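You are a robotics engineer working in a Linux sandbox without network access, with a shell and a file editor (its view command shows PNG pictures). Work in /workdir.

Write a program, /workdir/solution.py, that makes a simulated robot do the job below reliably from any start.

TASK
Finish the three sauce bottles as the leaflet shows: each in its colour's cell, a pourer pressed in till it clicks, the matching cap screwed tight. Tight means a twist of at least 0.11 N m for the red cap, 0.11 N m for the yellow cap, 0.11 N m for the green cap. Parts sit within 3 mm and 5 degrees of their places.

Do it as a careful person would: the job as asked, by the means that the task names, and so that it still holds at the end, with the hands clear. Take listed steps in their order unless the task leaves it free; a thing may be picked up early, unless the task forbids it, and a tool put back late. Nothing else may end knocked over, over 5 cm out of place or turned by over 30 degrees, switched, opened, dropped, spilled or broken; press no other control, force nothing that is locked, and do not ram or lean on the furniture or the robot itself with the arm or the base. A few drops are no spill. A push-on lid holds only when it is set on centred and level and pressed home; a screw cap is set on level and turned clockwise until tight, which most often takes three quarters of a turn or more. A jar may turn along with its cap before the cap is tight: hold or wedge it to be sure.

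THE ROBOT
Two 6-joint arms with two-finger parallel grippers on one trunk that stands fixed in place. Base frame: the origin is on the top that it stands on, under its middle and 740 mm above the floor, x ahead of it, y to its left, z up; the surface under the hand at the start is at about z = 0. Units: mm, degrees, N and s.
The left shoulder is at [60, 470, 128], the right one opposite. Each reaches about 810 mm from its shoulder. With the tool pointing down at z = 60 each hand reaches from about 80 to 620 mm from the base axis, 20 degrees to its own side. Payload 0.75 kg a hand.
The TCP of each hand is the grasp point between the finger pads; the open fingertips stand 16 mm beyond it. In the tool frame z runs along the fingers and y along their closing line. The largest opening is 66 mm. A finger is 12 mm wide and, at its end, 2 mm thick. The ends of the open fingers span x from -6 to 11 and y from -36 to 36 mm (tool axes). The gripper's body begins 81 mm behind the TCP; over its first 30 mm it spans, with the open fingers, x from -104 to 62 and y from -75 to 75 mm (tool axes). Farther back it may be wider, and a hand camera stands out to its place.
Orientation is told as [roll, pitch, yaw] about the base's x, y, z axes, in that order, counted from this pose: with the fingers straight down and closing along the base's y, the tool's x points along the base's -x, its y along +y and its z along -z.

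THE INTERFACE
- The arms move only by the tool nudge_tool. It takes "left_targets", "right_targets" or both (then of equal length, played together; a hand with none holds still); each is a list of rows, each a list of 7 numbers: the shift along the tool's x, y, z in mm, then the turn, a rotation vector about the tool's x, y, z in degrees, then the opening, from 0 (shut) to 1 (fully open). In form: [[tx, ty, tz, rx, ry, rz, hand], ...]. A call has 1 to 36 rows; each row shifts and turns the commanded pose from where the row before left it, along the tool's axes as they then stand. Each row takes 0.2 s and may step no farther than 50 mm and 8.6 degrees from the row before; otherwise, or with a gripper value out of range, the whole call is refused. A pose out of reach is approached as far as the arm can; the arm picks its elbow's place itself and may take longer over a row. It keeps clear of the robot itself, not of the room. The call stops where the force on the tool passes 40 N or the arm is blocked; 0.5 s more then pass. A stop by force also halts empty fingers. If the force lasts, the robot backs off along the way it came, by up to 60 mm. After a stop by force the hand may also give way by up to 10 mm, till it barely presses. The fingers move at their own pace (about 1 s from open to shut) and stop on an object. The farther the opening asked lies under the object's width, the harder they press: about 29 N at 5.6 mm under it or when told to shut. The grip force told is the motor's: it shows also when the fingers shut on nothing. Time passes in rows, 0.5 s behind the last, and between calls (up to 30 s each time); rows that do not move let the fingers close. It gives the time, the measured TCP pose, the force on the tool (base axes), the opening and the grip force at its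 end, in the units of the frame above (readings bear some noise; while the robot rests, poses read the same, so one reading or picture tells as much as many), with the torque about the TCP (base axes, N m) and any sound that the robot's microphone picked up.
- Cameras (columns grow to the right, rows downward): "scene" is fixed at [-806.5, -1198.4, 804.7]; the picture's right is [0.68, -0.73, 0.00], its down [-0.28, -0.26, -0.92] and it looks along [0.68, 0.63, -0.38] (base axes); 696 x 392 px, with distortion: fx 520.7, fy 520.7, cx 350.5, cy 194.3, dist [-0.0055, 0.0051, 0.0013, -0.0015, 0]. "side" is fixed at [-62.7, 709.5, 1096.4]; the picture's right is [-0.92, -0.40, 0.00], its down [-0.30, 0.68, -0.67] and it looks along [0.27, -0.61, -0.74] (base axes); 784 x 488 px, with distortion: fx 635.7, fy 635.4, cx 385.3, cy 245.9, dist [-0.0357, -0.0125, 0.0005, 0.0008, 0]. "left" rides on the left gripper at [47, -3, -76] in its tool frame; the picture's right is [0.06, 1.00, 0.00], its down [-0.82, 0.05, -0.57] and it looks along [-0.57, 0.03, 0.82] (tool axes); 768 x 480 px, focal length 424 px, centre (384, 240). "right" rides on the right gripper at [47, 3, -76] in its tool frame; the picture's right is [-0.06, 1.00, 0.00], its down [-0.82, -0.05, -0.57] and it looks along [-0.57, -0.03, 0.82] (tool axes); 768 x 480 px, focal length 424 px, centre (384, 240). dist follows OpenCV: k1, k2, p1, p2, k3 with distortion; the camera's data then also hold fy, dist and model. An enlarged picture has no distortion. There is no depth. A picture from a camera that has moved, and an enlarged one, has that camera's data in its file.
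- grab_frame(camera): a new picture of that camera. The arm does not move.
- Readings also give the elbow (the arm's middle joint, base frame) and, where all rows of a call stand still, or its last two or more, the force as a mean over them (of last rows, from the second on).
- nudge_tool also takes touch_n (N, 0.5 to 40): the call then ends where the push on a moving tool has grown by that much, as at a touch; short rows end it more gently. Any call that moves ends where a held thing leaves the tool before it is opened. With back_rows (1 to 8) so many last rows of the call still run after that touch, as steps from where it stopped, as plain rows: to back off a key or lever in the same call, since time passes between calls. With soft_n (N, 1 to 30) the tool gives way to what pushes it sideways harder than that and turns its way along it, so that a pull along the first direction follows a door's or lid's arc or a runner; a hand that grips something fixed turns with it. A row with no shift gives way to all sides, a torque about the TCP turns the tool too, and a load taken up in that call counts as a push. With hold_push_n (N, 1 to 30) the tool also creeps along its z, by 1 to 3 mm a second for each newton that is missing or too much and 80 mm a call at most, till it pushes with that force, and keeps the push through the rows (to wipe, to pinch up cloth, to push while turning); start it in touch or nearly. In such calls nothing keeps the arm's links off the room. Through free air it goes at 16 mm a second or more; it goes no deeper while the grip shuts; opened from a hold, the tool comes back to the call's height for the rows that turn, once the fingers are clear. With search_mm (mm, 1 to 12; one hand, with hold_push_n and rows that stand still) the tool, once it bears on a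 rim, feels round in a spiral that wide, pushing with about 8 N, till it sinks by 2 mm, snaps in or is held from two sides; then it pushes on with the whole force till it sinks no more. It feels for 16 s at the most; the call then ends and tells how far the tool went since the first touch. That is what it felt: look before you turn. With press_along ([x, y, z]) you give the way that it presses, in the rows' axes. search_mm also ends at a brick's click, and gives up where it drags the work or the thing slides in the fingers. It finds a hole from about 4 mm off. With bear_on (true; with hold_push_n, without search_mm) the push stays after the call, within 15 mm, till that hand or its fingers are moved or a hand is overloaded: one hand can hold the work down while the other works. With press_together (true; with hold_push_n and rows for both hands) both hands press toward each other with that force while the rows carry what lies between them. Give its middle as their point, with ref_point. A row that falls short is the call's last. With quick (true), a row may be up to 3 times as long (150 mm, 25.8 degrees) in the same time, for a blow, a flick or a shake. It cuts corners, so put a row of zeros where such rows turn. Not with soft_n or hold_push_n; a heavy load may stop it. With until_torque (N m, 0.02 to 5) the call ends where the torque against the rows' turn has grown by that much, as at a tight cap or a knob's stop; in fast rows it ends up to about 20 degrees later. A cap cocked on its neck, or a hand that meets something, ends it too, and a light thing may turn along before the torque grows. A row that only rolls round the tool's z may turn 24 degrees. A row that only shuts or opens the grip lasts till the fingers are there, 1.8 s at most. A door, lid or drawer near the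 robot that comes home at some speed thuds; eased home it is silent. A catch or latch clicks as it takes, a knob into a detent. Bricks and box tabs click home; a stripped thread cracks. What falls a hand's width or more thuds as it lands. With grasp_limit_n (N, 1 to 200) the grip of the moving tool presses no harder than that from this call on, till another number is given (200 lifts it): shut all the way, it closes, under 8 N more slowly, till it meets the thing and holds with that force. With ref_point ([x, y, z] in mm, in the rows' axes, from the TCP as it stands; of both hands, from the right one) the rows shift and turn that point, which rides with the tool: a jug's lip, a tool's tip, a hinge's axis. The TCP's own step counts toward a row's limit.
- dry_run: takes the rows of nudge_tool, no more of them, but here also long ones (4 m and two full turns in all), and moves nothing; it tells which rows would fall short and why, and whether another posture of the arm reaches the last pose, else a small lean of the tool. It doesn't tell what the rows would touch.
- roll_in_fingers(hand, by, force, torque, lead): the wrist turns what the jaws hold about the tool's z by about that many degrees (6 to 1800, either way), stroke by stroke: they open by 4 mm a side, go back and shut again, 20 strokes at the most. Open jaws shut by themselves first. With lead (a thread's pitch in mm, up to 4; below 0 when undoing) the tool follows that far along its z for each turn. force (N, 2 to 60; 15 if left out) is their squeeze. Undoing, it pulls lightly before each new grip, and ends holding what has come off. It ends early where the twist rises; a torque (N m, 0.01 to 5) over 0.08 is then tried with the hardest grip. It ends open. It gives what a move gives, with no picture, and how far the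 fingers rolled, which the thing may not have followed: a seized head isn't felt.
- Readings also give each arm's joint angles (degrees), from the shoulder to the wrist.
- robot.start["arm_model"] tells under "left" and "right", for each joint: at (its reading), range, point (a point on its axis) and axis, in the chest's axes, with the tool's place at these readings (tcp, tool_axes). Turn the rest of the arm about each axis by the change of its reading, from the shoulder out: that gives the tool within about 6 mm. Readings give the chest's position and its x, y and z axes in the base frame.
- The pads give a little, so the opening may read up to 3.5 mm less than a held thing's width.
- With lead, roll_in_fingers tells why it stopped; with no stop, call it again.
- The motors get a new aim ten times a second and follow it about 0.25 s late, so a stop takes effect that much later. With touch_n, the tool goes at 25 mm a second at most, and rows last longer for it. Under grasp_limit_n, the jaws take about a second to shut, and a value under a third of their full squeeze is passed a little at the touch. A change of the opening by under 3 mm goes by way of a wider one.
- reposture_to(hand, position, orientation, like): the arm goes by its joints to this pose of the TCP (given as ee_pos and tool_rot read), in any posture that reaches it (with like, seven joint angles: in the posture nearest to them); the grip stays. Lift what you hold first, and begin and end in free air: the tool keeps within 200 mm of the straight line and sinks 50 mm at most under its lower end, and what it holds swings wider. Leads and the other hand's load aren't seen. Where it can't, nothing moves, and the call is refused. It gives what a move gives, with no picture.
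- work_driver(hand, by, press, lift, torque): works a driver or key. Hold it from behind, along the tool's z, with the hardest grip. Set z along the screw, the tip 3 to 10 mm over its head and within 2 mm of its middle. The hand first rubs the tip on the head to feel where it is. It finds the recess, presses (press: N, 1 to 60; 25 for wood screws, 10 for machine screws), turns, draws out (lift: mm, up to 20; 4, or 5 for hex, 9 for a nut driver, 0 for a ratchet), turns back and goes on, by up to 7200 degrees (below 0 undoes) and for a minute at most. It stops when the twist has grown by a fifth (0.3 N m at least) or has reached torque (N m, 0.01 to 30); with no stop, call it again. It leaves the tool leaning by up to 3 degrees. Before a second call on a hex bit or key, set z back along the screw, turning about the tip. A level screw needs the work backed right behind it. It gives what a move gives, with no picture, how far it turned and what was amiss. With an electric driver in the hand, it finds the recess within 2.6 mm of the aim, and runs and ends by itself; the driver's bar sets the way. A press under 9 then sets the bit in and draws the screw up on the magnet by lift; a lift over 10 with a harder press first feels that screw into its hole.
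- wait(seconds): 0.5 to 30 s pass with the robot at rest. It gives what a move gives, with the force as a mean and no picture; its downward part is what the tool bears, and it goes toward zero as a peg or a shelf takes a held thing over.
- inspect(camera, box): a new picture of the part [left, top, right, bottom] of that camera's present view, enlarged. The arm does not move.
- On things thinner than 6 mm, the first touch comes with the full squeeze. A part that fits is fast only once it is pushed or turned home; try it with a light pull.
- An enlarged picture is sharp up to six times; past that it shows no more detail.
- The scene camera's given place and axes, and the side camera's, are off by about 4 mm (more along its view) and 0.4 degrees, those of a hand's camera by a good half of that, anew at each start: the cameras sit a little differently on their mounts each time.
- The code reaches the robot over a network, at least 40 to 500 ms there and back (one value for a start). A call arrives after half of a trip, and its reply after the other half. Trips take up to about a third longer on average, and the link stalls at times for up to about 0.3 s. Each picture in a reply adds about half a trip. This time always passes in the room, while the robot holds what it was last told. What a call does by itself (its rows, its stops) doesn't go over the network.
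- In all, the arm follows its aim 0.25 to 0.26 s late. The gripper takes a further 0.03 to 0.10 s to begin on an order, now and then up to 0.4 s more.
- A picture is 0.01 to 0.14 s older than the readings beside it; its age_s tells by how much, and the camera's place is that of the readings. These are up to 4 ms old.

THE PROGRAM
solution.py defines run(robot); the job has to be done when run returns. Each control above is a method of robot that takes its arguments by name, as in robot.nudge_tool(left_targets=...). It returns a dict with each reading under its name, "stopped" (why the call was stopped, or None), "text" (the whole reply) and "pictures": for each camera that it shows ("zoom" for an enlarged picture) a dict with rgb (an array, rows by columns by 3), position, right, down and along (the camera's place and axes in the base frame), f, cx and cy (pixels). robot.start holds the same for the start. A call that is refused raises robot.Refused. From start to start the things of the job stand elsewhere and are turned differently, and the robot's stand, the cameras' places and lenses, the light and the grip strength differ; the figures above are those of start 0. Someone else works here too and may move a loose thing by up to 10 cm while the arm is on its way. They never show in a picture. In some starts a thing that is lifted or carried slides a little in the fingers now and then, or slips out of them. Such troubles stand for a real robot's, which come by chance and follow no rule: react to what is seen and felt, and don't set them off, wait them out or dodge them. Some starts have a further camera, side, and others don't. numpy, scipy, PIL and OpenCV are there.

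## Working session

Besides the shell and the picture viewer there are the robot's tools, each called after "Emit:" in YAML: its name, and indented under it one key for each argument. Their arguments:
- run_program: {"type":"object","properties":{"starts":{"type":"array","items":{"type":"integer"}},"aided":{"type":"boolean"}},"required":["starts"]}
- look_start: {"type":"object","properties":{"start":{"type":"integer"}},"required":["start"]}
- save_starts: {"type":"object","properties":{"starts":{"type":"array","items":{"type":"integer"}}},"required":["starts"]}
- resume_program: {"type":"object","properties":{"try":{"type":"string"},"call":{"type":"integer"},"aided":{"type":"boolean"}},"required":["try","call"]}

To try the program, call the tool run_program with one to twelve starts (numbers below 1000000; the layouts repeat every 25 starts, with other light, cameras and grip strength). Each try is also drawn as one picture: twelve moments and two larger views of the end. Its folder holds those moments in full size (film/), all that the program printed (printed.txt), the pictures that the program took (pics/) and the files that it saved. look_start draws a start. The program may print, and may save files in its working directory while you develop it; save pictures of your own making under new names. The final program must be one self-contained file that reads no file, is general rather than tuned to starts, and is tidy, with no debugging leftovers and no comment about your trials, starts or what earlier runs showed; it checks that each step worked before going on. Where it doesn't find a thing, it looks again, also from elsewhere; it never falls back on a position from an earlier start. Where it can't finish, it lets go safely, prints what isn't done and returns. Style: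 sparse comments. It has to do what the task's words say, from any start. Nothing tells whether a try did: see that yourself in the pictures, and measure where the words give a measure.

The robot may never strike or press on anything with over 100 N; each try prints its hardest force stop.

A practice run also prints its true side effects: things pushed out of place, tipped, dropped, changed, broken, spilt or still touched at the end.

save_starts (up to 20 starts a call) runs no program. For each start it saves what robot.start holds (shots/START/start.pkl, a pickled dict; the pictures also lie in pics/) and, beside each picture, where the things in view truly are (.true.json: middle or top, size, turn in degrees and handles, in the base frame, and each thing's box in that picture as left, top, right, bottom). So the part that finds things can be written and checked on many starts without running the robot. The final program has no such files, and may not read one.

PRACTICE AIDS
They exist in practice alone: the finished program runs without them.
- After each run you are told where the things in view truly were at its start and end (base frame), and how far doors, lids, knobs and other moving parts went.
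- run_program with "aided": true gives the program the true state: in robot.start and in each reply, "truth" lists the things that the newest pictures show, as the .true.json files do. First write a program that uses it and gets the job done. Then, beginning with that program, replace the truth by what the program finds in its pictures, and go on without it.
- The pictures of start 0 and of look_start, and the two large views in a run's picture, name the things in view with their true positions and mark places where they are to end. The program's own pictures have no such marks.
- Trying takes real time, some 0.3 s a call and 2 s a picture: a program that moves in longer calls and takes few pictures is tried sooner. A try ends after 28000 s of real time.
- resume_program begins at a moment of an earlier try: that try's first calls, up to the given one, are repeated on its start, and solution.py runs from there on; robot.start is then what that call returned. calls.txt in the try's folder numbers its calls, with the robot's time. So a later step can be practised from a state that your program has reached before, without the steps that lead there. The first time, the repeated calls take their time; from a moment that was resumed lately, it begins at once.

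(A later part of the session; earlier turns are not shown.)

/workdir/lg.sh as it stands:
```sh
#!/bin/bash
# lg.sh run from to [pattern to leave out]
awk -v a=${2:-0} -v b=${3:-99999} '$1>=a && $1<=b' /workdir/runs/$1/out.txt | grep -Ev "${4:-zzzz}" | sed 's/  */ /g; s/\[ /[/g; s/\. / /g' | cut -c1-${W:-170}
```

Emit:
run_program:
  starts: [0,13,3,5,7,2,16,12]
  aided: true

```text
start 0: the program ran to its end; ended at 1237 s after 538 calls; force stops 1, the hardest at 40 N; side effects: none; picture: runs/014_start0/film.png
truly, at the start (base frame, mm): marble caddy middle [340.0, 35.0, 23.0], turned -179.0 degrees; red sauce bottle middle [374.0, 193.0, 66.0], turned 134.0 degrees; yellow sauce bottle middle [513.0, 222.0, 56.0], turned 130.0 degrees; green sauce bottle middle [192.0, 73.0, 21.0], turned -118.0 degrees; white pourer middle [175.0, -244.0, 12.0], turned -118.0 degrees; red cap middle [203.0, -117.0, 18.0], turned 59.0 degrees; white pourer middle [452.0, -410.0, 9.0], turned 175.0 degrees; yellow cap middle [380.0, -322.0, 28.0], turned -70.0 degrees; white pourer middle [400.0, -39.0, 12.0], turned 168.0 degrees; green cap middle [314.0, -196.0, 22.0], turned -114.0 degrees; cap board middle [340.0, -290.0, 10.0], turned -90.0 degrees; bottle board middle [322.0, 208.0, 5.0], turned -89.0 degrees; pepper sauce leaflet middle [612.0, -36.0, 133.0], turned -91.0 degrees; blue dish cloth middle [331.0, -572.0, 19.0]
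truly, at the end (base frame, mm): marble caddy middle [340.0, 35.0, 23.0], turned -179.0 degrees; red sauce bottle middle [416.0, 36.0, 68.0], turned 179.0 degrees; yellow sauce bottle middle [339.0, 36.0, 68.0], turned -90.0 degrees; green sauce bottle middle [264.0, 34.0, 68.0], turned -1.0 degrees; white pourer middle [339.0, 36.0, 127.0], turned -122.0 degrees; red cap middle [416.0, 36.0, 126.0], turned 170.0 degrees; white pourer middle [264.0, 34.0, 127.0], turned 24.0 degrees; yellow cap middle [339.0, 36.0, 126.0], turned 9.0 degrees; white pourer middle [416.0, 36.0, 127.0], turned 163.0 degrees; green cap middle [264.0, 34.0, 126.0], turned -165.0 degrees; red napkin middle [351.0, 509.0, 13.0]; blue dish cloth middle [331.0, -572.0, 19.0]; cap board middle [340.0, -290.0, 10.0], turned -90.0 degrees; bottle board middle [322.0, 208.0, 5.0], turned -89.0 degrees
truly, parts that move: white praline box right side turns from 90 (shut) to 0 (open) degrees: 0 at the start, 0 to 0 on the way, 0 at the end; white praline box right lid wing turns from 90 (shut) to 0 (open) degrees: 0 at the start, 0 to 0 on the way, 0 at the end; white praline box right front ear turns from 90 (shut) to 0 (open) degrees: -0 at the start, -0 to -0 on the way, -0 at the end; white praline box lid turns from 90 (shut) to 0 (open) degrees: 0 at the start, 0 to 0 on the way, 0 at the end
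All three bottles are finished.
538 calls

start 13: the program ran to its end; ended at 1653 s after 684 calls; force stops 0; side effects: none; picture: runs/014_start13/film.png
truly, at the start (base frame, mm): marble caddy middle [257.0, 18.0, 23.0], turned -53.0 degrees; red sauce bottle middle [294.0, 299.0, 56.0], turned 111.0 degrees; yellow sauce bottle middle [550.0, 209.0, 21.0], turned -106.0 degrees; green sauce bottle middle [192.0, 271.0, 56.0], turned 61.0 degrees; white pourer middle [508.0, -305.0, 12.0], turned 139.0 degrees; red cap middle [419.0, -181.0, 15.0], turned 88.0 degrees; white pourer middle [206.0, -283.0, 12.0], turned -51.0 degrees; yellow cap middle [195.0, -198.0, 18.0], turned 133.0 degrees; white pourer middle [354.0, -164.0, 12.0], turned -4.0 degrees; green cap middle [194.0, -350.0, 18.0], turned 75.0 degrees; cap board middle [361.0, -290.0, 10.0], turned -96.0 degrees; bottle board middle [339.0, 207.0, 5.0], turned -89.0 degrees; pepper sauce leaflet middle [600.0, -62.0, 133.0], turned -92.0 degrees; blue dish cloth middle [331.0, -572.0, 19.0]
truly, at the end (base frame, mm): marble caddy middle [257.0, 18.0, 23.0], turned -53.0 degrees; red sauce bottle middle [211.0, 78.0, 68.0], turned 125.0 degrees; yellow sauce bottle middle [257.0, 18.0, 68.0], turned 126.0 degrees; green sauce bottle middle [303.0, -43.0, 68.0], turned 36.0 degrees; white pourer middle [303.0, -43.0, 127.0], turned -173.0 degrees; red cap middle [211.0, 78.0, 126.0], turned 139.0 degrees; white pourer middle [257.0, 18.0, 127.0], turned -36.0 degrees; yellow cap middle [257.0, 18.0, 126.0], turned -67.0 degrees; white pourer middle [211.0, 78.0, 127.0], turned 30.0 degrees; green cap middle [303.0, -43.0, 126.0], turned -115.0 degrees; red napkin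 middle [351.0, 509.0, 13.0]; blue dish cloth middle [331.0, -572.0, 19.0]; cap board middle [361.0, -290.0, 10.0], turned -96.0 degrees; bottle board middle [339.0, 207.0, 5.0], turned -89.0 degrees
bottle of the green cell: it is not home
bottle of the green cell: it slipped out of the fingers
bottle of the green cell: not found
pourer of the green cell: it is not before the fingers
pourer of the green cell: it is not where it was
cap of the yellow cell: it is not home
All three bottles are finished.
684 calls

start 3: the program ran to its end; ended at 1228 s after 536 calls; force stops 0; side effects: none; picture: runs/014_start3/film.png
truly, at the start (base frame, mm): marble caddy middle [330.0, 0.0, 23.0], turned -90.0 degrees; red sauce bottle middle [228.0, -36.0, 56.0], turned 21.0 degrees; yellow sauce bottle middle [408.0, 305.0, 56.0], turned -17.0 degrees; green sauce bottle middle [188.0, 345.0, 21.0], turned 32.0 degrees; white pourer middle [222.0, -327.0, 12.0], turned 165.0 degrees; red cap middle [302.0, -271.0, 28.0], turned -142.0 degrees; white pourer middle [167.0, -65.0, 12.0], turned -161.0 degrees; yellow cap middle [159.0, -176.0, 18.0], turned -161.0 degrees; white pourer middle [312.0, -385.0, 9.0], turned -134.0 degrees; green cap middle [198.0, -255.0, 18.0], turned -6.0 degrees; bottle board middle [340.0, 210.0, 5.0], turned -90.0 degrees; cap board middle [342.0, -277.0, 10.0], turned -89.0 degrees; pepper sauce leaflet middle [593.0, -59.0, 133.0], turned -89.0 degrees
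truly, at the end (base frame, mm): marble caddy middle [330.0, 0.0, 23.0], turned -90.0 degrees; red sauce bottle middle [329.0, 76.0, 68.0], turned -1.0 degrees; yellow sauce bottle middle [330.0, 0.0, 68.0], turned -91.0 degrees; green sauce bottle middle [331.0, -76.0, 68.0], turned -1.0 degrees; white pourer middle [330.0, 0.0, 127.0], turned -59.0 degrees; red cap middle [329.0, 76.0, 126.0], turned 129.0 degrees; white pourer middle [329.0, 76.0, 127.0], turned -153.0 degrees; yellow cap middle [330.0, 0.0, 126.0], turned -32.0 degrees; white pourer middle [331.0, -76.0, 127.0], turned -4.0 degrees; green cap middle [331.0, -76.0, 126.0], turned 174.0 degrees; red napkin middle [351.0, 510.0, 13.0]; blue dish cloth middle [331.0, -572.0, 19.0]; cap board middle [342.0, -277.0, 10.0], turned -89.0 degrees; bottle board middle [340.0, 210.0, 5.0], turned -90.0 degrees
All three bottles are finished.
536 calls

start 5: the program ran to its end; ended at 1021 s after 501 calls; force stops 0; side effects: none; picture: runs/014_start5/film.png
truly, at the start (base frame, mm): marble caddy middle [276.0, -102.0, 23.0], turned 177.0 degrees; red sauce bottle middle [278.0, 258.0, 66.0], turned 162.0 degrees; yellow sauce bottle middle [385.0, 390.0, 21.0], turned -129.0 degrees; green sauce bottle middle [433.0, -34.0, 56.0], turned -177.0 degrees; white pourer middle [325.0, -21.0, 12.0], turned 116.0 degrees; red cap middle [350.0, -279.0, 28.0], turned -58.0 degrees; white pourer middle [182.0, -224.0, 12.0], turned 161.0 degrees; yellow cap middle [212.0, 12.0, 18.0], turned 107.0 degrees; white pourer middle [200.0, -304.0, 12.0], turned 26.0 degrees; green cap middle [506.0, -307.0, 18.0], turned 13.0 degrees; cap board middle [350.0, -259.0, 10.0], turned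 -95.0 degrees; pepper sauce leaflet middle [597.0, -13.0, 133.0], turned -94.0 degrees; bottle board middle [340.0, 260.0, 5.0], turned -90.0 degrees; blue dish cloth middle [331.0, -522.0, 19.0]
truly, at the end (base frame, mm): marble caddy middle [276.0, -102.0, 23.0], turned 177.0 degrees; red sauce bottle middle [352.0, -106.0, 68.0], turned -5.0 degrees; yellow sauce bottle middle [276.0, -102.0, 68.0], turned 175.0 degrees; green sauce bottle middle [200.0, -98.0, 68.0], turned 175.0 degrees; white pourer middle [200.0, -98.0, 127.0], turned 134.0 degrees; white pourer middle [276.0, -102.0, 127.0], turned 167.0 degrees; yellow cap middle [276.0, -102.0, 126.0], turned -117.0 degrees; white pourer middle [352.0, -106.0, 127.0], turned 25.0 degrees; green cap middle [200.0, -98.0, 126.0], turned 125.0 degrees; blue dish cloth middle [331.0, -522.0, 19.0]; red napkin middle [351.0, 559.0, 13.0]; bottle board middle [340.0, 260.0, 5.0], turned -90.0 degrees; cap board middle [350.0, -259.0, 10.0], turned -95.0 degrees
All three bottles are finished.
501 calls

start 7: the program ran to its end; ended at 1217 s after 500 calls; force stops 0; side effects: none; picture: runs/014_start7/film.png
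truly, at the start (base frame, mm): marble caddy middle [310.0, -80.0, 23.0], turned -90.0 degrees; red sauce bottle middle [417.0, 51.0, 21.0], turned -4.0 degrees; yellow sauce bottle middle [269.0, 171.0, 66.0], turned 13.0 degrees; green sauce bottle middle [364.0, 310.0, 21.0], turned 144.0 degrees; white pourer middle [380.0, -310.0, 22.0], turned -39.0 degrees; red cap middle [175.0, -281.0, 18.0], turned -107.0 degrees; white pourer middle [216.0, -55.0, 12.0], turned 49.0 degrees; yellow cap middle [313.0, -450.0, 18.0], turned -166.0 degrees; white pourer middle [381.0, -59.0, 12.0], turned 167.0 degrees; green cap middle [436.0, -223.0, 15.0], turned -2.0 degrees; bottle board middle [338.0, 178.0, 5.0], turned -90.0 degrees; cap board middle [354.0, -329.0, 10.0], turned -92.0 degrees; pepper sauce leaflet middle [592.0, -39.0, 133.0], turned -89.0 degrees
truly, at the end (base frame, mm): marble caddy middle [310.0, -80.0, 23.0], turned -90.0 degrees; red sauce bottle middle [310.0, -4.0, 68.0], turned -92.0 degrees; yellow sauce bottle middle [310.0, -80.0, 68.0], turned -2.0 degrees; green sauce bottle middle [310.0, -156.0, 68.0], turned -92.0 degrees; white pourer middle [310.0, -156.0, 127.0], turned 28.0 degrees; red cap middle [310.0, -4.0, 126.0], turned 43.0 degrees; white pourer middle [310.0, -4.0, 127.0], turned -46.0 degrees; yellow cap middle [310.0, -80.0, 126.0], turned 40.0 degrees; green cap middle [310.0, -156.0, 126.0], turned 49.0 degrees; red napkin middle [351.0, 459.0, 13.0]; cap board middle [354.0, -329.0, 10.0], turned -92.0 degrees; blue dish cloth middle [331.0, -622.0, 19.0]; bottle board middle [338.0, 178.0, 5.0], turned -90.0 degrees
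All three bottles are finished.
500 calls

start 2: the program ran to its end; ended at 1112 s after 495 calls; force stops 0; side effects: none; picture: runs/014_start2/film.png
truly, at the start (base frame, mm): marble caddy middle [226.0, -96.0, 23.0], turned -102.0 degrees; red sauce bottle middle [239.0, 146.0, 66.0], turned 61.0 degrees; yellow sauce bottle middle [395.0, 89.0, 66.0], turned -40.0 degrees; green sauce bottle middle [405.0, -2.0, 56.0], turned -22.0 degrees; white pourer middle [198.0, -298.0, 12.0], turned -111.0 degrees; red cap middle [385.0, -290.0, 18.0], turned 86.0 degrees; white pourer middle [190.0, -385.0, 12.0], turned -55.0 degrees; yellow cap middle [268.0, -270.0, 15.0], turned 173.0 degrees; white pourer middle [426.0, -459.0, 22.0], turned 13.0 degrees; green cap middle [418.0, -138.0, 18.0], turned -50.0 degrees; red napkin middle [351.0, 409.0, 13.0]; cap board middle [340.0, -390.0, 10.0], turned -90.0 degrees; blue dish cloth middle [331.0, -672.0, 19.0]; bottle board middle [321.0, 121.0, 5.0], turned -88.0 degrees
truly, at the end (base frame, mm): marble caddy middle [226.0, -96.0, 23.0], turned -102.0 degrees; red sauce bottle middle [242.0, -22.0, 68.0], turned -14.0 degrees; yellow sauce bottle middle [226.0, -96.0, 68.0], turned -14.0 degrees; green sauce bottle middle [209.0, -171.0, 68.0], turned -13.0 degrees; white pourer middle [242.0, -22.0, 127.0], turned -59.0 degrees; red cap middle [242.0, -22.0, 126.0], turned -139.0 degrees; white pourer middle [226.0, -96.0, 127.0], turned -26.0 degrees; yellow cap middle [226.0, -96.0, 126.0], turned 15.0 degrees; white pourer middle [209.0, -171.0, 127.0], turned 72.0 degrees; green cap middle [209.0, -171.0, 126.0], turned 122.0 degrees; red napkin middle [351.0, 409.0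, 13.0]; cap board middle [340.0, -390.0, 10.0], turned -90.0 degrees; blue dish cloth middle [331.0, -672.0, 19.0]; bottle board middle [321.0, 121.0, 5.0], turned -88.0 degrees
truly, parts that move: door lever turns from 0 (shut) to 40 (open) degrees: -0 at the start, -0 to -0 on the way, -0 at the end
pourer of the red cell: it is not before the fingers
pourer of the red cell: it is not where it was
All three bottles are finished.
495 calls

start 16: the program ran to its end; ended at 2300 s after 819 calls; force stops 2, the hardest at 45 N; side effects: none; picture: runs/014_start16/film.png
truly, at the start (base frame, mm): marble caddy middle [236.0, 65.0, 23.0], turned 49.0 degrees; red sauce bottle middle [190.0, 257.0, 56.0], turned -70.0 degrees; yellow sauce bottle middle [427.0, 132.0, 56.0], turned -90.0 degrees; green sauce bottle middle [265.0, 353.0, 66.0], turned 136.0 degrees; white pourer middle [329.0, -216.0, 22.0], turned 84.0 degrees; red cap middle [379.0, -307.0, 18.0], turned 126.0 degrees; white pourer middle [180.0, -236.0, 12.0], turned -17.0 degrees; yellow cap middle [198.0, -101.0, 18.0], turned 92.0 degrees; white pourer middle [262.0, -245.0, 9.0], turned 81.0 degrees; green cap middle [256.0, -173.0, 28.0], turned -170.0 degrees; cap board middle [353.0, -174.0, 10.0], turned -102.0 degrees; blue dish cloth middle [331.0, -472.0, 19.0]; pepper sauce leaflet middle [611.0, 59.0, 133.0], turned -91.0 degrees; bottle board middle [336.0, 310.0, 5.0], turned -89.0 degrees
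truly, at the end (base frame, mm): marble caddy middle [236.0, 65.0, 23.0], turned 49.0 degrees; red sauce bottle middle [187.0, 8.0, 68.0], turned -40.0 degrees; yellow sauce bottle middle [236.0, 65.0, 68.0], turned 137.0 degrees; green sauce bottle middle [285.0, 123.0, 68.0], turned 140.0 degrees; white pourer middle [263.0, -386.0, 10.0], turned -53.0 degrees; red cap middle [379.0, -307.0, 18.0], turned 126.0 degrees; white pourer middle [236.0, 65.0, 127.0], turned -51.0 degrees; yellow cap middle [236.0, 65.0, 126.0], turned -55.0 degrees; white pourer middle [288.0, -242.0, 12.0], turned 50.0 degrees; green cap middle [258.0, -167.0, 28.0], turned -171.0 degrees; blue dish cloth middle [331.0, -472.0, 19.0]; bottle board middle [336.0, 310.0, 5.0], turned -89.0 degrees; red napkin middle [351.0, 610.0, 13.0]; cap board middle [355.0, -170.0, 10.0], turned -103.0 degrees
pourer of the yellow cell: it slipped out of the fingers
pourer of the green cell: the fingers did not close on it as they should
pourer of the green cell: it is not where it was
pourer of the green cell: the fingers did not close on it as they should
pourer of the red cell: no way to take it
pourer of the red cell: no way to take it
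pourer of the red cell: no way to take it
pourer of the green cell: the fingers did not close on it as they should
pourer of the green cell: it slipped out of the fingers
pourer of the green cell: the fingers did not close on it as they should
pourer of the red cell: the fingers did not close on it as they should
pourer of the red cell: the fingers did not close on it as they should
pourer of the red cell: it is not where it was
pourer of the green cell: the fingers did not close on it as they should
pourer of the green cell: the fingers did not close on it as they should
pourer of the green cell: the fingers did not close on it as they should
pourer of the red cell: the fingers did not close on it as they should
pourer of the red cell: the fingers did not close on it as they should
pourer of the red cell: it is not where it was
Not done: cap of the red cell, cap of the green cell, pourer of the red cell, pourer of the green cell
819 calls

start 12: the program ran to its end; ended at 1099 s after 480 calls; force stops 1, the hardest at 40 N; side effects: none; picture: runs/014_start12/film.png
truly, at the start (base frame, mm): marble caddy middle [380.0, -111.0, 23.0], turned -76.0 degrees; red sauce bottle middle [220.0, 26.0, 56.0], turned -136.0 degrees; yellow sauce bottle middle [280.0, 117.0, 66.0], turned -87.0 degrees; green sauce bottle middle [227.0, 250.0, 56.0], turned -31.0 degrees; white pourer middle [163.0, -39.0, 12.0], turned 130.0 degrees; red cap middle [254.0, -397.0, 28.0], turned -90.0 degrees; white pourer middle [468.0, -388.0, 11.0], turned -2.0 degrees; yellow cap middle [422.0, -457.0, 18.0], turned 68.0 degrees; white pourer middle [196.0, -336.0, 12.0], turned -82.0 degrees; green cap middle [249.0, -239.0, 18.0], turned -118.0 degrees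; red napkin middle [351.0, 459.0, 13.0]; cap board middle [340.0, -340.0, 10.0], turned -90.0 degrees; bottle board middle [340.0, 160.0, 5.0], turned -90.0 degrees
truly, at the end (base frame, mm): marble caddy middle [380.0, -110.0, 23.0], turned -76.0 degrees; red sauce bottle middle [361.0, -37.0, 68.0], turned -167.0 degrees; yellow sauce bottle middle [380.0, -110.0, 68.0], turned -78.0 degrees; green sauce bottle middle [399.0, -184.0, 68.0], turned -77.0 degrees; white pourer middle [361.0, -37.0, 127.0], turned 111.0 degrees; red cap middle [361.0, -37.0, 126.0], turned 99.0 degrees; white pourer middle [399.0, -184.0, 127.0], turned 66.0 degrees; yellow cap middle [380.0, -110.0, 126.0], turned -116.0 degrees; white pourer middle [380.0, -110.0, 127.0], turned -82.0 degrees; green cap middle [399.0, -184.0, 126.0], turned -8.0 degrees; red napkin middle [351.0, 459.0, 13.0]; cap board middle [340.0, -340.0, 10.0], turned -90.0 degrees; blue dish cloth middle [331.0, -622.0, 19.0]; bottle board middle [340.0, 160.0, 5.0], turned -90.0 degrees
All three bottles are finished.
480 calls
```

```bash
cd /workdir; W=200 ./lg.sh 014_start16 150 420 'caddy|settle| \. |fit held|free_hands|advance|> finish|< examine|< lift|hold T|> take|> examine|> enter|> line_up|> let_go' | cut -c1-150 | head -120
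```

```text
 150 370 truth yellow sauce bottle [235.0, 66.0, 123.0] 139.0 0
 151 372 truth yellow sauce bottle [239.0, 65.0, 109.0] 139.0 0
 153 377 truth yellow sauce bottle [236.0, 66.0, 109.0] 139.0 1
 156 382 < line_up T[229.7 64.1 79.9] z[0 -0 -100.] cpu 4
 157 386 truth yellow sauce bottle [236.0, 66.0, 91.0] 139.0 0
 157 386 < lower 23.56 
 157 386 < enter T[229.7 64.1 79.9] z[0 -0 -100.] cpu 4
 157 386 > fasten left T[229.7 64.1 79.9] z[0 -0 -100.]
 158 389 truth yellow sauce bottle [236.0, 65.0, 68.0] 139.0 0
 158 389 < lower 0.48 
 161 396 < fasten True 
 161 396 > check left ybottle[231 66 68.] t0
 167 408 fit bottle 3 share 0.51 last 0.70 [0.3 0.7 0.3 0.5 0.3 0.2]
 167 408 fit bottle 3 share 0.49 last 0.70 [0.2 0.7 -5.4 0.5 0.3 0.1]
 167 408 fit bottle 3 share 0.48 last 0.67 [0 0.7 -11.2 0.5 0.3 0.1]
 167 408 < check True 
 167 408 < next_part ypourer[175 -235 13.] t4 
 167 408 < choose [right hold(slant 7 w 13 [5.9 0 28 ]) T[175.6 -231.5 29.4] z[4 5 -100.]] 
 174 425 best pourer ('0.76', array([0.1, 0.7, -0.2, 2.7, -1.4, -1.7]), 'T[175 -235.1 1 ] z[-2 3 100.]')
 174 425 < choose [right hold(slant 7 w 13 [5.9 0 28 ]) T[175.5 -232.2 29.5] z[8 8 -99.]] 
 176 433 fit pourer 4 share 0.77 last 0.69 [-0.2 -0.5 0 -0.1 1.2 -0 ]
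 181 445 truth white pourer [183.0, -237.0, 12.0] 3
 181 445 > lift right
 182 447 truth white pourer [183.0, -236.0, 43.0] 1
 183 447 fit pourer of the yellow cell NONE
 183 447 fit pourer of the yellow cell NONE
 184 447 fit pourer of the yellow cell NONE
 184 447 fit pourer of the yellow cell NONE
 185 455 truth white pourer [202.0, 67.0, 194.0] 0
 186 455 fit pourer of the yellow cell NONE
 186 455 fit pourer of the yellow cell NONE
 186 455 fit pourer of the yellow cell NONE
 186 455 top bottle share 0.92 [0.2 0.5 0 ]
 186 455 < sight_place T[232.3 66.4 115.6] z[0 0 100.] 
 187 460 truth white pourer [204.0, 78.0, 167.0] 1
 188 460 fit pourer of the yellow cell NONE
 188 460 fit pourer of the yellow cell NONE
 188 460 fit pourer of the yellow cell NONE
 188 460 top bottle share 0.92 [0.5 0.8 0 ]
 188 460 < sight_place T[232.3 66.7 115.6] z[0 -0 100.] 
 189 462 truth white pourer [239.0, 64.0, 160.0] 0
 190 464 truth white pourer [241.0, 66.0, 144.0] 1
 194 474 truth white pourer [241.0, 67.0, 148.0] 0
 196 476 < line_up T[233.1 68.2 145.1] z[6 12 -99.] cpu 6
 197 480 truth white pourer [239.0, 68.0, 136.0] 1
 197 480 < lower 7.10 
 198 482 < lower 6.60 
 200 485 truth white pourer [241.0, 66.0, 163.0] 9
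 202 490 truth white pourer [203.0, 69.0, 208.0] 11
 203 490 truth white pourer [329.0, -216.0, 22.0] 0
 203 490 truth white pourer [203.0, 69.0, 211.0] 11
 203 490 truth white pourer [262.0, -245.0, 9.0] 109
 203 490 fit pourer of the yellow cell NONE
 203 490 fit pourer of the yellow cell NONE
 203 490 fit pourer of the yellow cell NONE
 203 490 fit pourer of the yellow cell NONE
 203 490 top bottle share 0.92 [0.8 0.3 0 ]
 203 490 < sight_place T[232.8 66.5 116 ] z[-0 -0 100.] 
 204 496 truth white pourer [203.0, 79.0, 160.0] 8
 205 496 fit pourer of the yellow cell NONE
 205 496 fit pourer of the yellow cell NONE
 205 496 top bottle share 0.83 [0.2 0.7 -0 ]
 205 496 < sight_place T[231.9 66.7 115.6] z[0 0 100.] 
 207 500 truth white pourer [244.0, 68.0, 144.0] 9
 208 503 truth white pourer [239.0, 68.0, 141.0] 8
 209 505 truth white pourer [239.0, 68.0, 144.0] 8
 215 517 < line_up T[232.6 68.2 145.1] z[6 12 -99.] cpu 6
 216 521 < lower 6.69 
 217 522 < lower 6.65 
 219 526 truth white pourer [240.0, 69.0, 160.0] 9
 221 532 truth white pourer [202.0, 68.0, 205.0] 11
 222 532 fit pourer of the yellow cell NONE
 222 532 fit pourer of the yellow cell NONE
 222 532 fit pourer of the yellow cell NONE
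 222 532 top bottle share 0.92 [0.6 0.5 0 ]
 222 532 < sight_place T[232.5 66.4 115.9] z[0 -0 100.] 
 223 536 truth white pourer [205.0, 80.0, 170.0] 9
 224 536 fit pourer of the yellow cell NONE
 224 536 fit pourer of the yellow cell NONE
 224 536 fit pourer of the yellow cell NONE
 224 536 top bottle share 0.92 [0.3 0.5 0 ]
 224 536 < sight_place T[232.3 66.4 115.6] z[0 0 100.] 
 225 539 truth white pourer [240.0, 69.0, 156.0] 8
 227 544 truth white pourer [242.0, 66.0, 144.0] 9
 228 546 truth white pourer [153.0, 156.0, 12.0] 84
 228 546 ! line_up TROUBLE it slipped out of the fingers
 228 546 ! enter TROUBLE it slipped out of the fingers
 229 548 truth white pourer [329.0, -216.0, 22.0] 0
 229 548 truth white pourer [152.0, 146.0, 10.0] 110
 229 548 truth white pourer [262.0, -245.0, 9.0] 109
 231 552 > find_again ypourer
 240 577 > find ypourer
 240 577 < find T[136.7 152.8 8.9] z[87 -50 3.] cpu 7
 240 577 < choose [left hold(slant 82 w 13 [-16.7 0 12.4]) T[152.2 143.9 19.6] z[-8 5 -100.]] cpu 8
 246 604 best pourer ('0.75', array([1.7, -0 , 6 , 4.3, 22.3, -1.8]), 'T[138.4 152.7 14.9] z[79 -51 -33.]')
 246 604 < choose [left hold(slant 105 w 13 [-20.3 0 5.8]) T[155.8 141.4 19.2] z[-6 4 -100.]] cpu 14
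 248 628 fit pourer 4 share 0.75 last 0.68 [0.2 0.2 -0 0.4 0.9 -0.3]
 254 642 > lift left
 255 645 truth white pourer [153.0, 144.0, 40.0] 109
 256 645 fit pourer of the yellow cell NONE
 256 645 > set_down left 
 257 651 truth white pourer [112.0, 251.0, 41.0] 68
 259 654 truth white pourer [115.0, 250.0, 17.0] 68
 260 656 truth white pourer [115.0, 251.0, 11.0] 69
 263 661 < choose [left hold(slant 52 w 13 [-12 0 21.6]) T[110.8 258.1 22.9] z[0 -27 -96.]] cpu 8
 269 680 best pourer ('0.75', array([-0.5, 0.2, 1.1, 1.4, 165.5, 66.4]), 'T[110.3 240.9 6.5] z[2 93 38.]')
 269 680 < choose [left hold(slant 52 w 13 [-12 0 21.6]) T[110.6 258.2 24.1] z[-1 -27 -96.]] cpu 7
 271 692 fit pourer 4 share 0.71 last 0.60 [0.3 0.3 0.7 0.8 0.2 0.4]
 274 699 > lift left
 275 702 truth white pourer [116.0, 250.0, 42.0] 69
 276 702 fit pourer of the yellow cell NONE
 276 702 > set_down left 
 277 706 truth white pourer [113.0, 249.0, 37.0] 13
 283 716 < choose [left hold(slant 0 w 13 [3.5 0 27.5]) T[110.9 243.1 27.5] z[0 0 -100.]] 
 289 728 best pourer ('0.75', array([0.3, 4.4, 0.9, -0.3, -2.8, 92.1]), 'T[110.3 250.8 0.9] z[-3 -3 100.]')
 289 728 < choose [left hold(slant 0 w 13 [3.5 0 27.5]) T[110 246.6 28.3] z[3 3 -100.]] 
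 291 734 fit pourer 4 share 0.76 last 0.68 [-0.2 0.1 0.7 -0.5 0.2 0.1]
 295 744 > lift left
 299 752 truth white pourer [214.0, 54.0, 198.0] 1
 300 752 fit pourer of the yellow cell NONE
```

```bash
cd /workdir; wc -l src/*.py dev/wrap.py; cat lg.sh; cat mk.sh; ls runs | tail -20
```

```text
  136 src/a_geom.py
  266 src/b_view.py
  175 src/c_arm.py
  146 src/d_move.py
  190 src/e_parts.py
  136 src/f_room.py
  180 src/g_find.py
  221 src/h_plan.py
  218 src/i_rig.py
  278 src/j_job.py
  116 dev/wrap.py
 2062 total
#!/bin/bash
# lg.sh run from to [pattern to leave out]
awk -v a=${2:-0} -v b=${3:-99999} '$1>=a && $1<=b' /workdir/runs/$1/out.txt | grep -Ev "${4:-zzzz}" | sed 's/  */ /g; s/\[ /[/g; s/\. / /g' | cut -c1-${W:-170}
#!/bin/bash
cd /workdir; if [ "$1" = final ]; then cat src/*.py > solution.py; else cat src/*.py dev/wrap.py > solution.py; fi; python3 -m py_compile solution.py && wc -l solution.py
010_start9
011_start20
011_start4
012_start10
012_start17
012_start20
012_start4
013_start0
013_start1
013_start14
013_start4
013_start9
014_start0
014_start12
014_start13
014_start16
014_start2
014_start3
014_start5
014_start7
```

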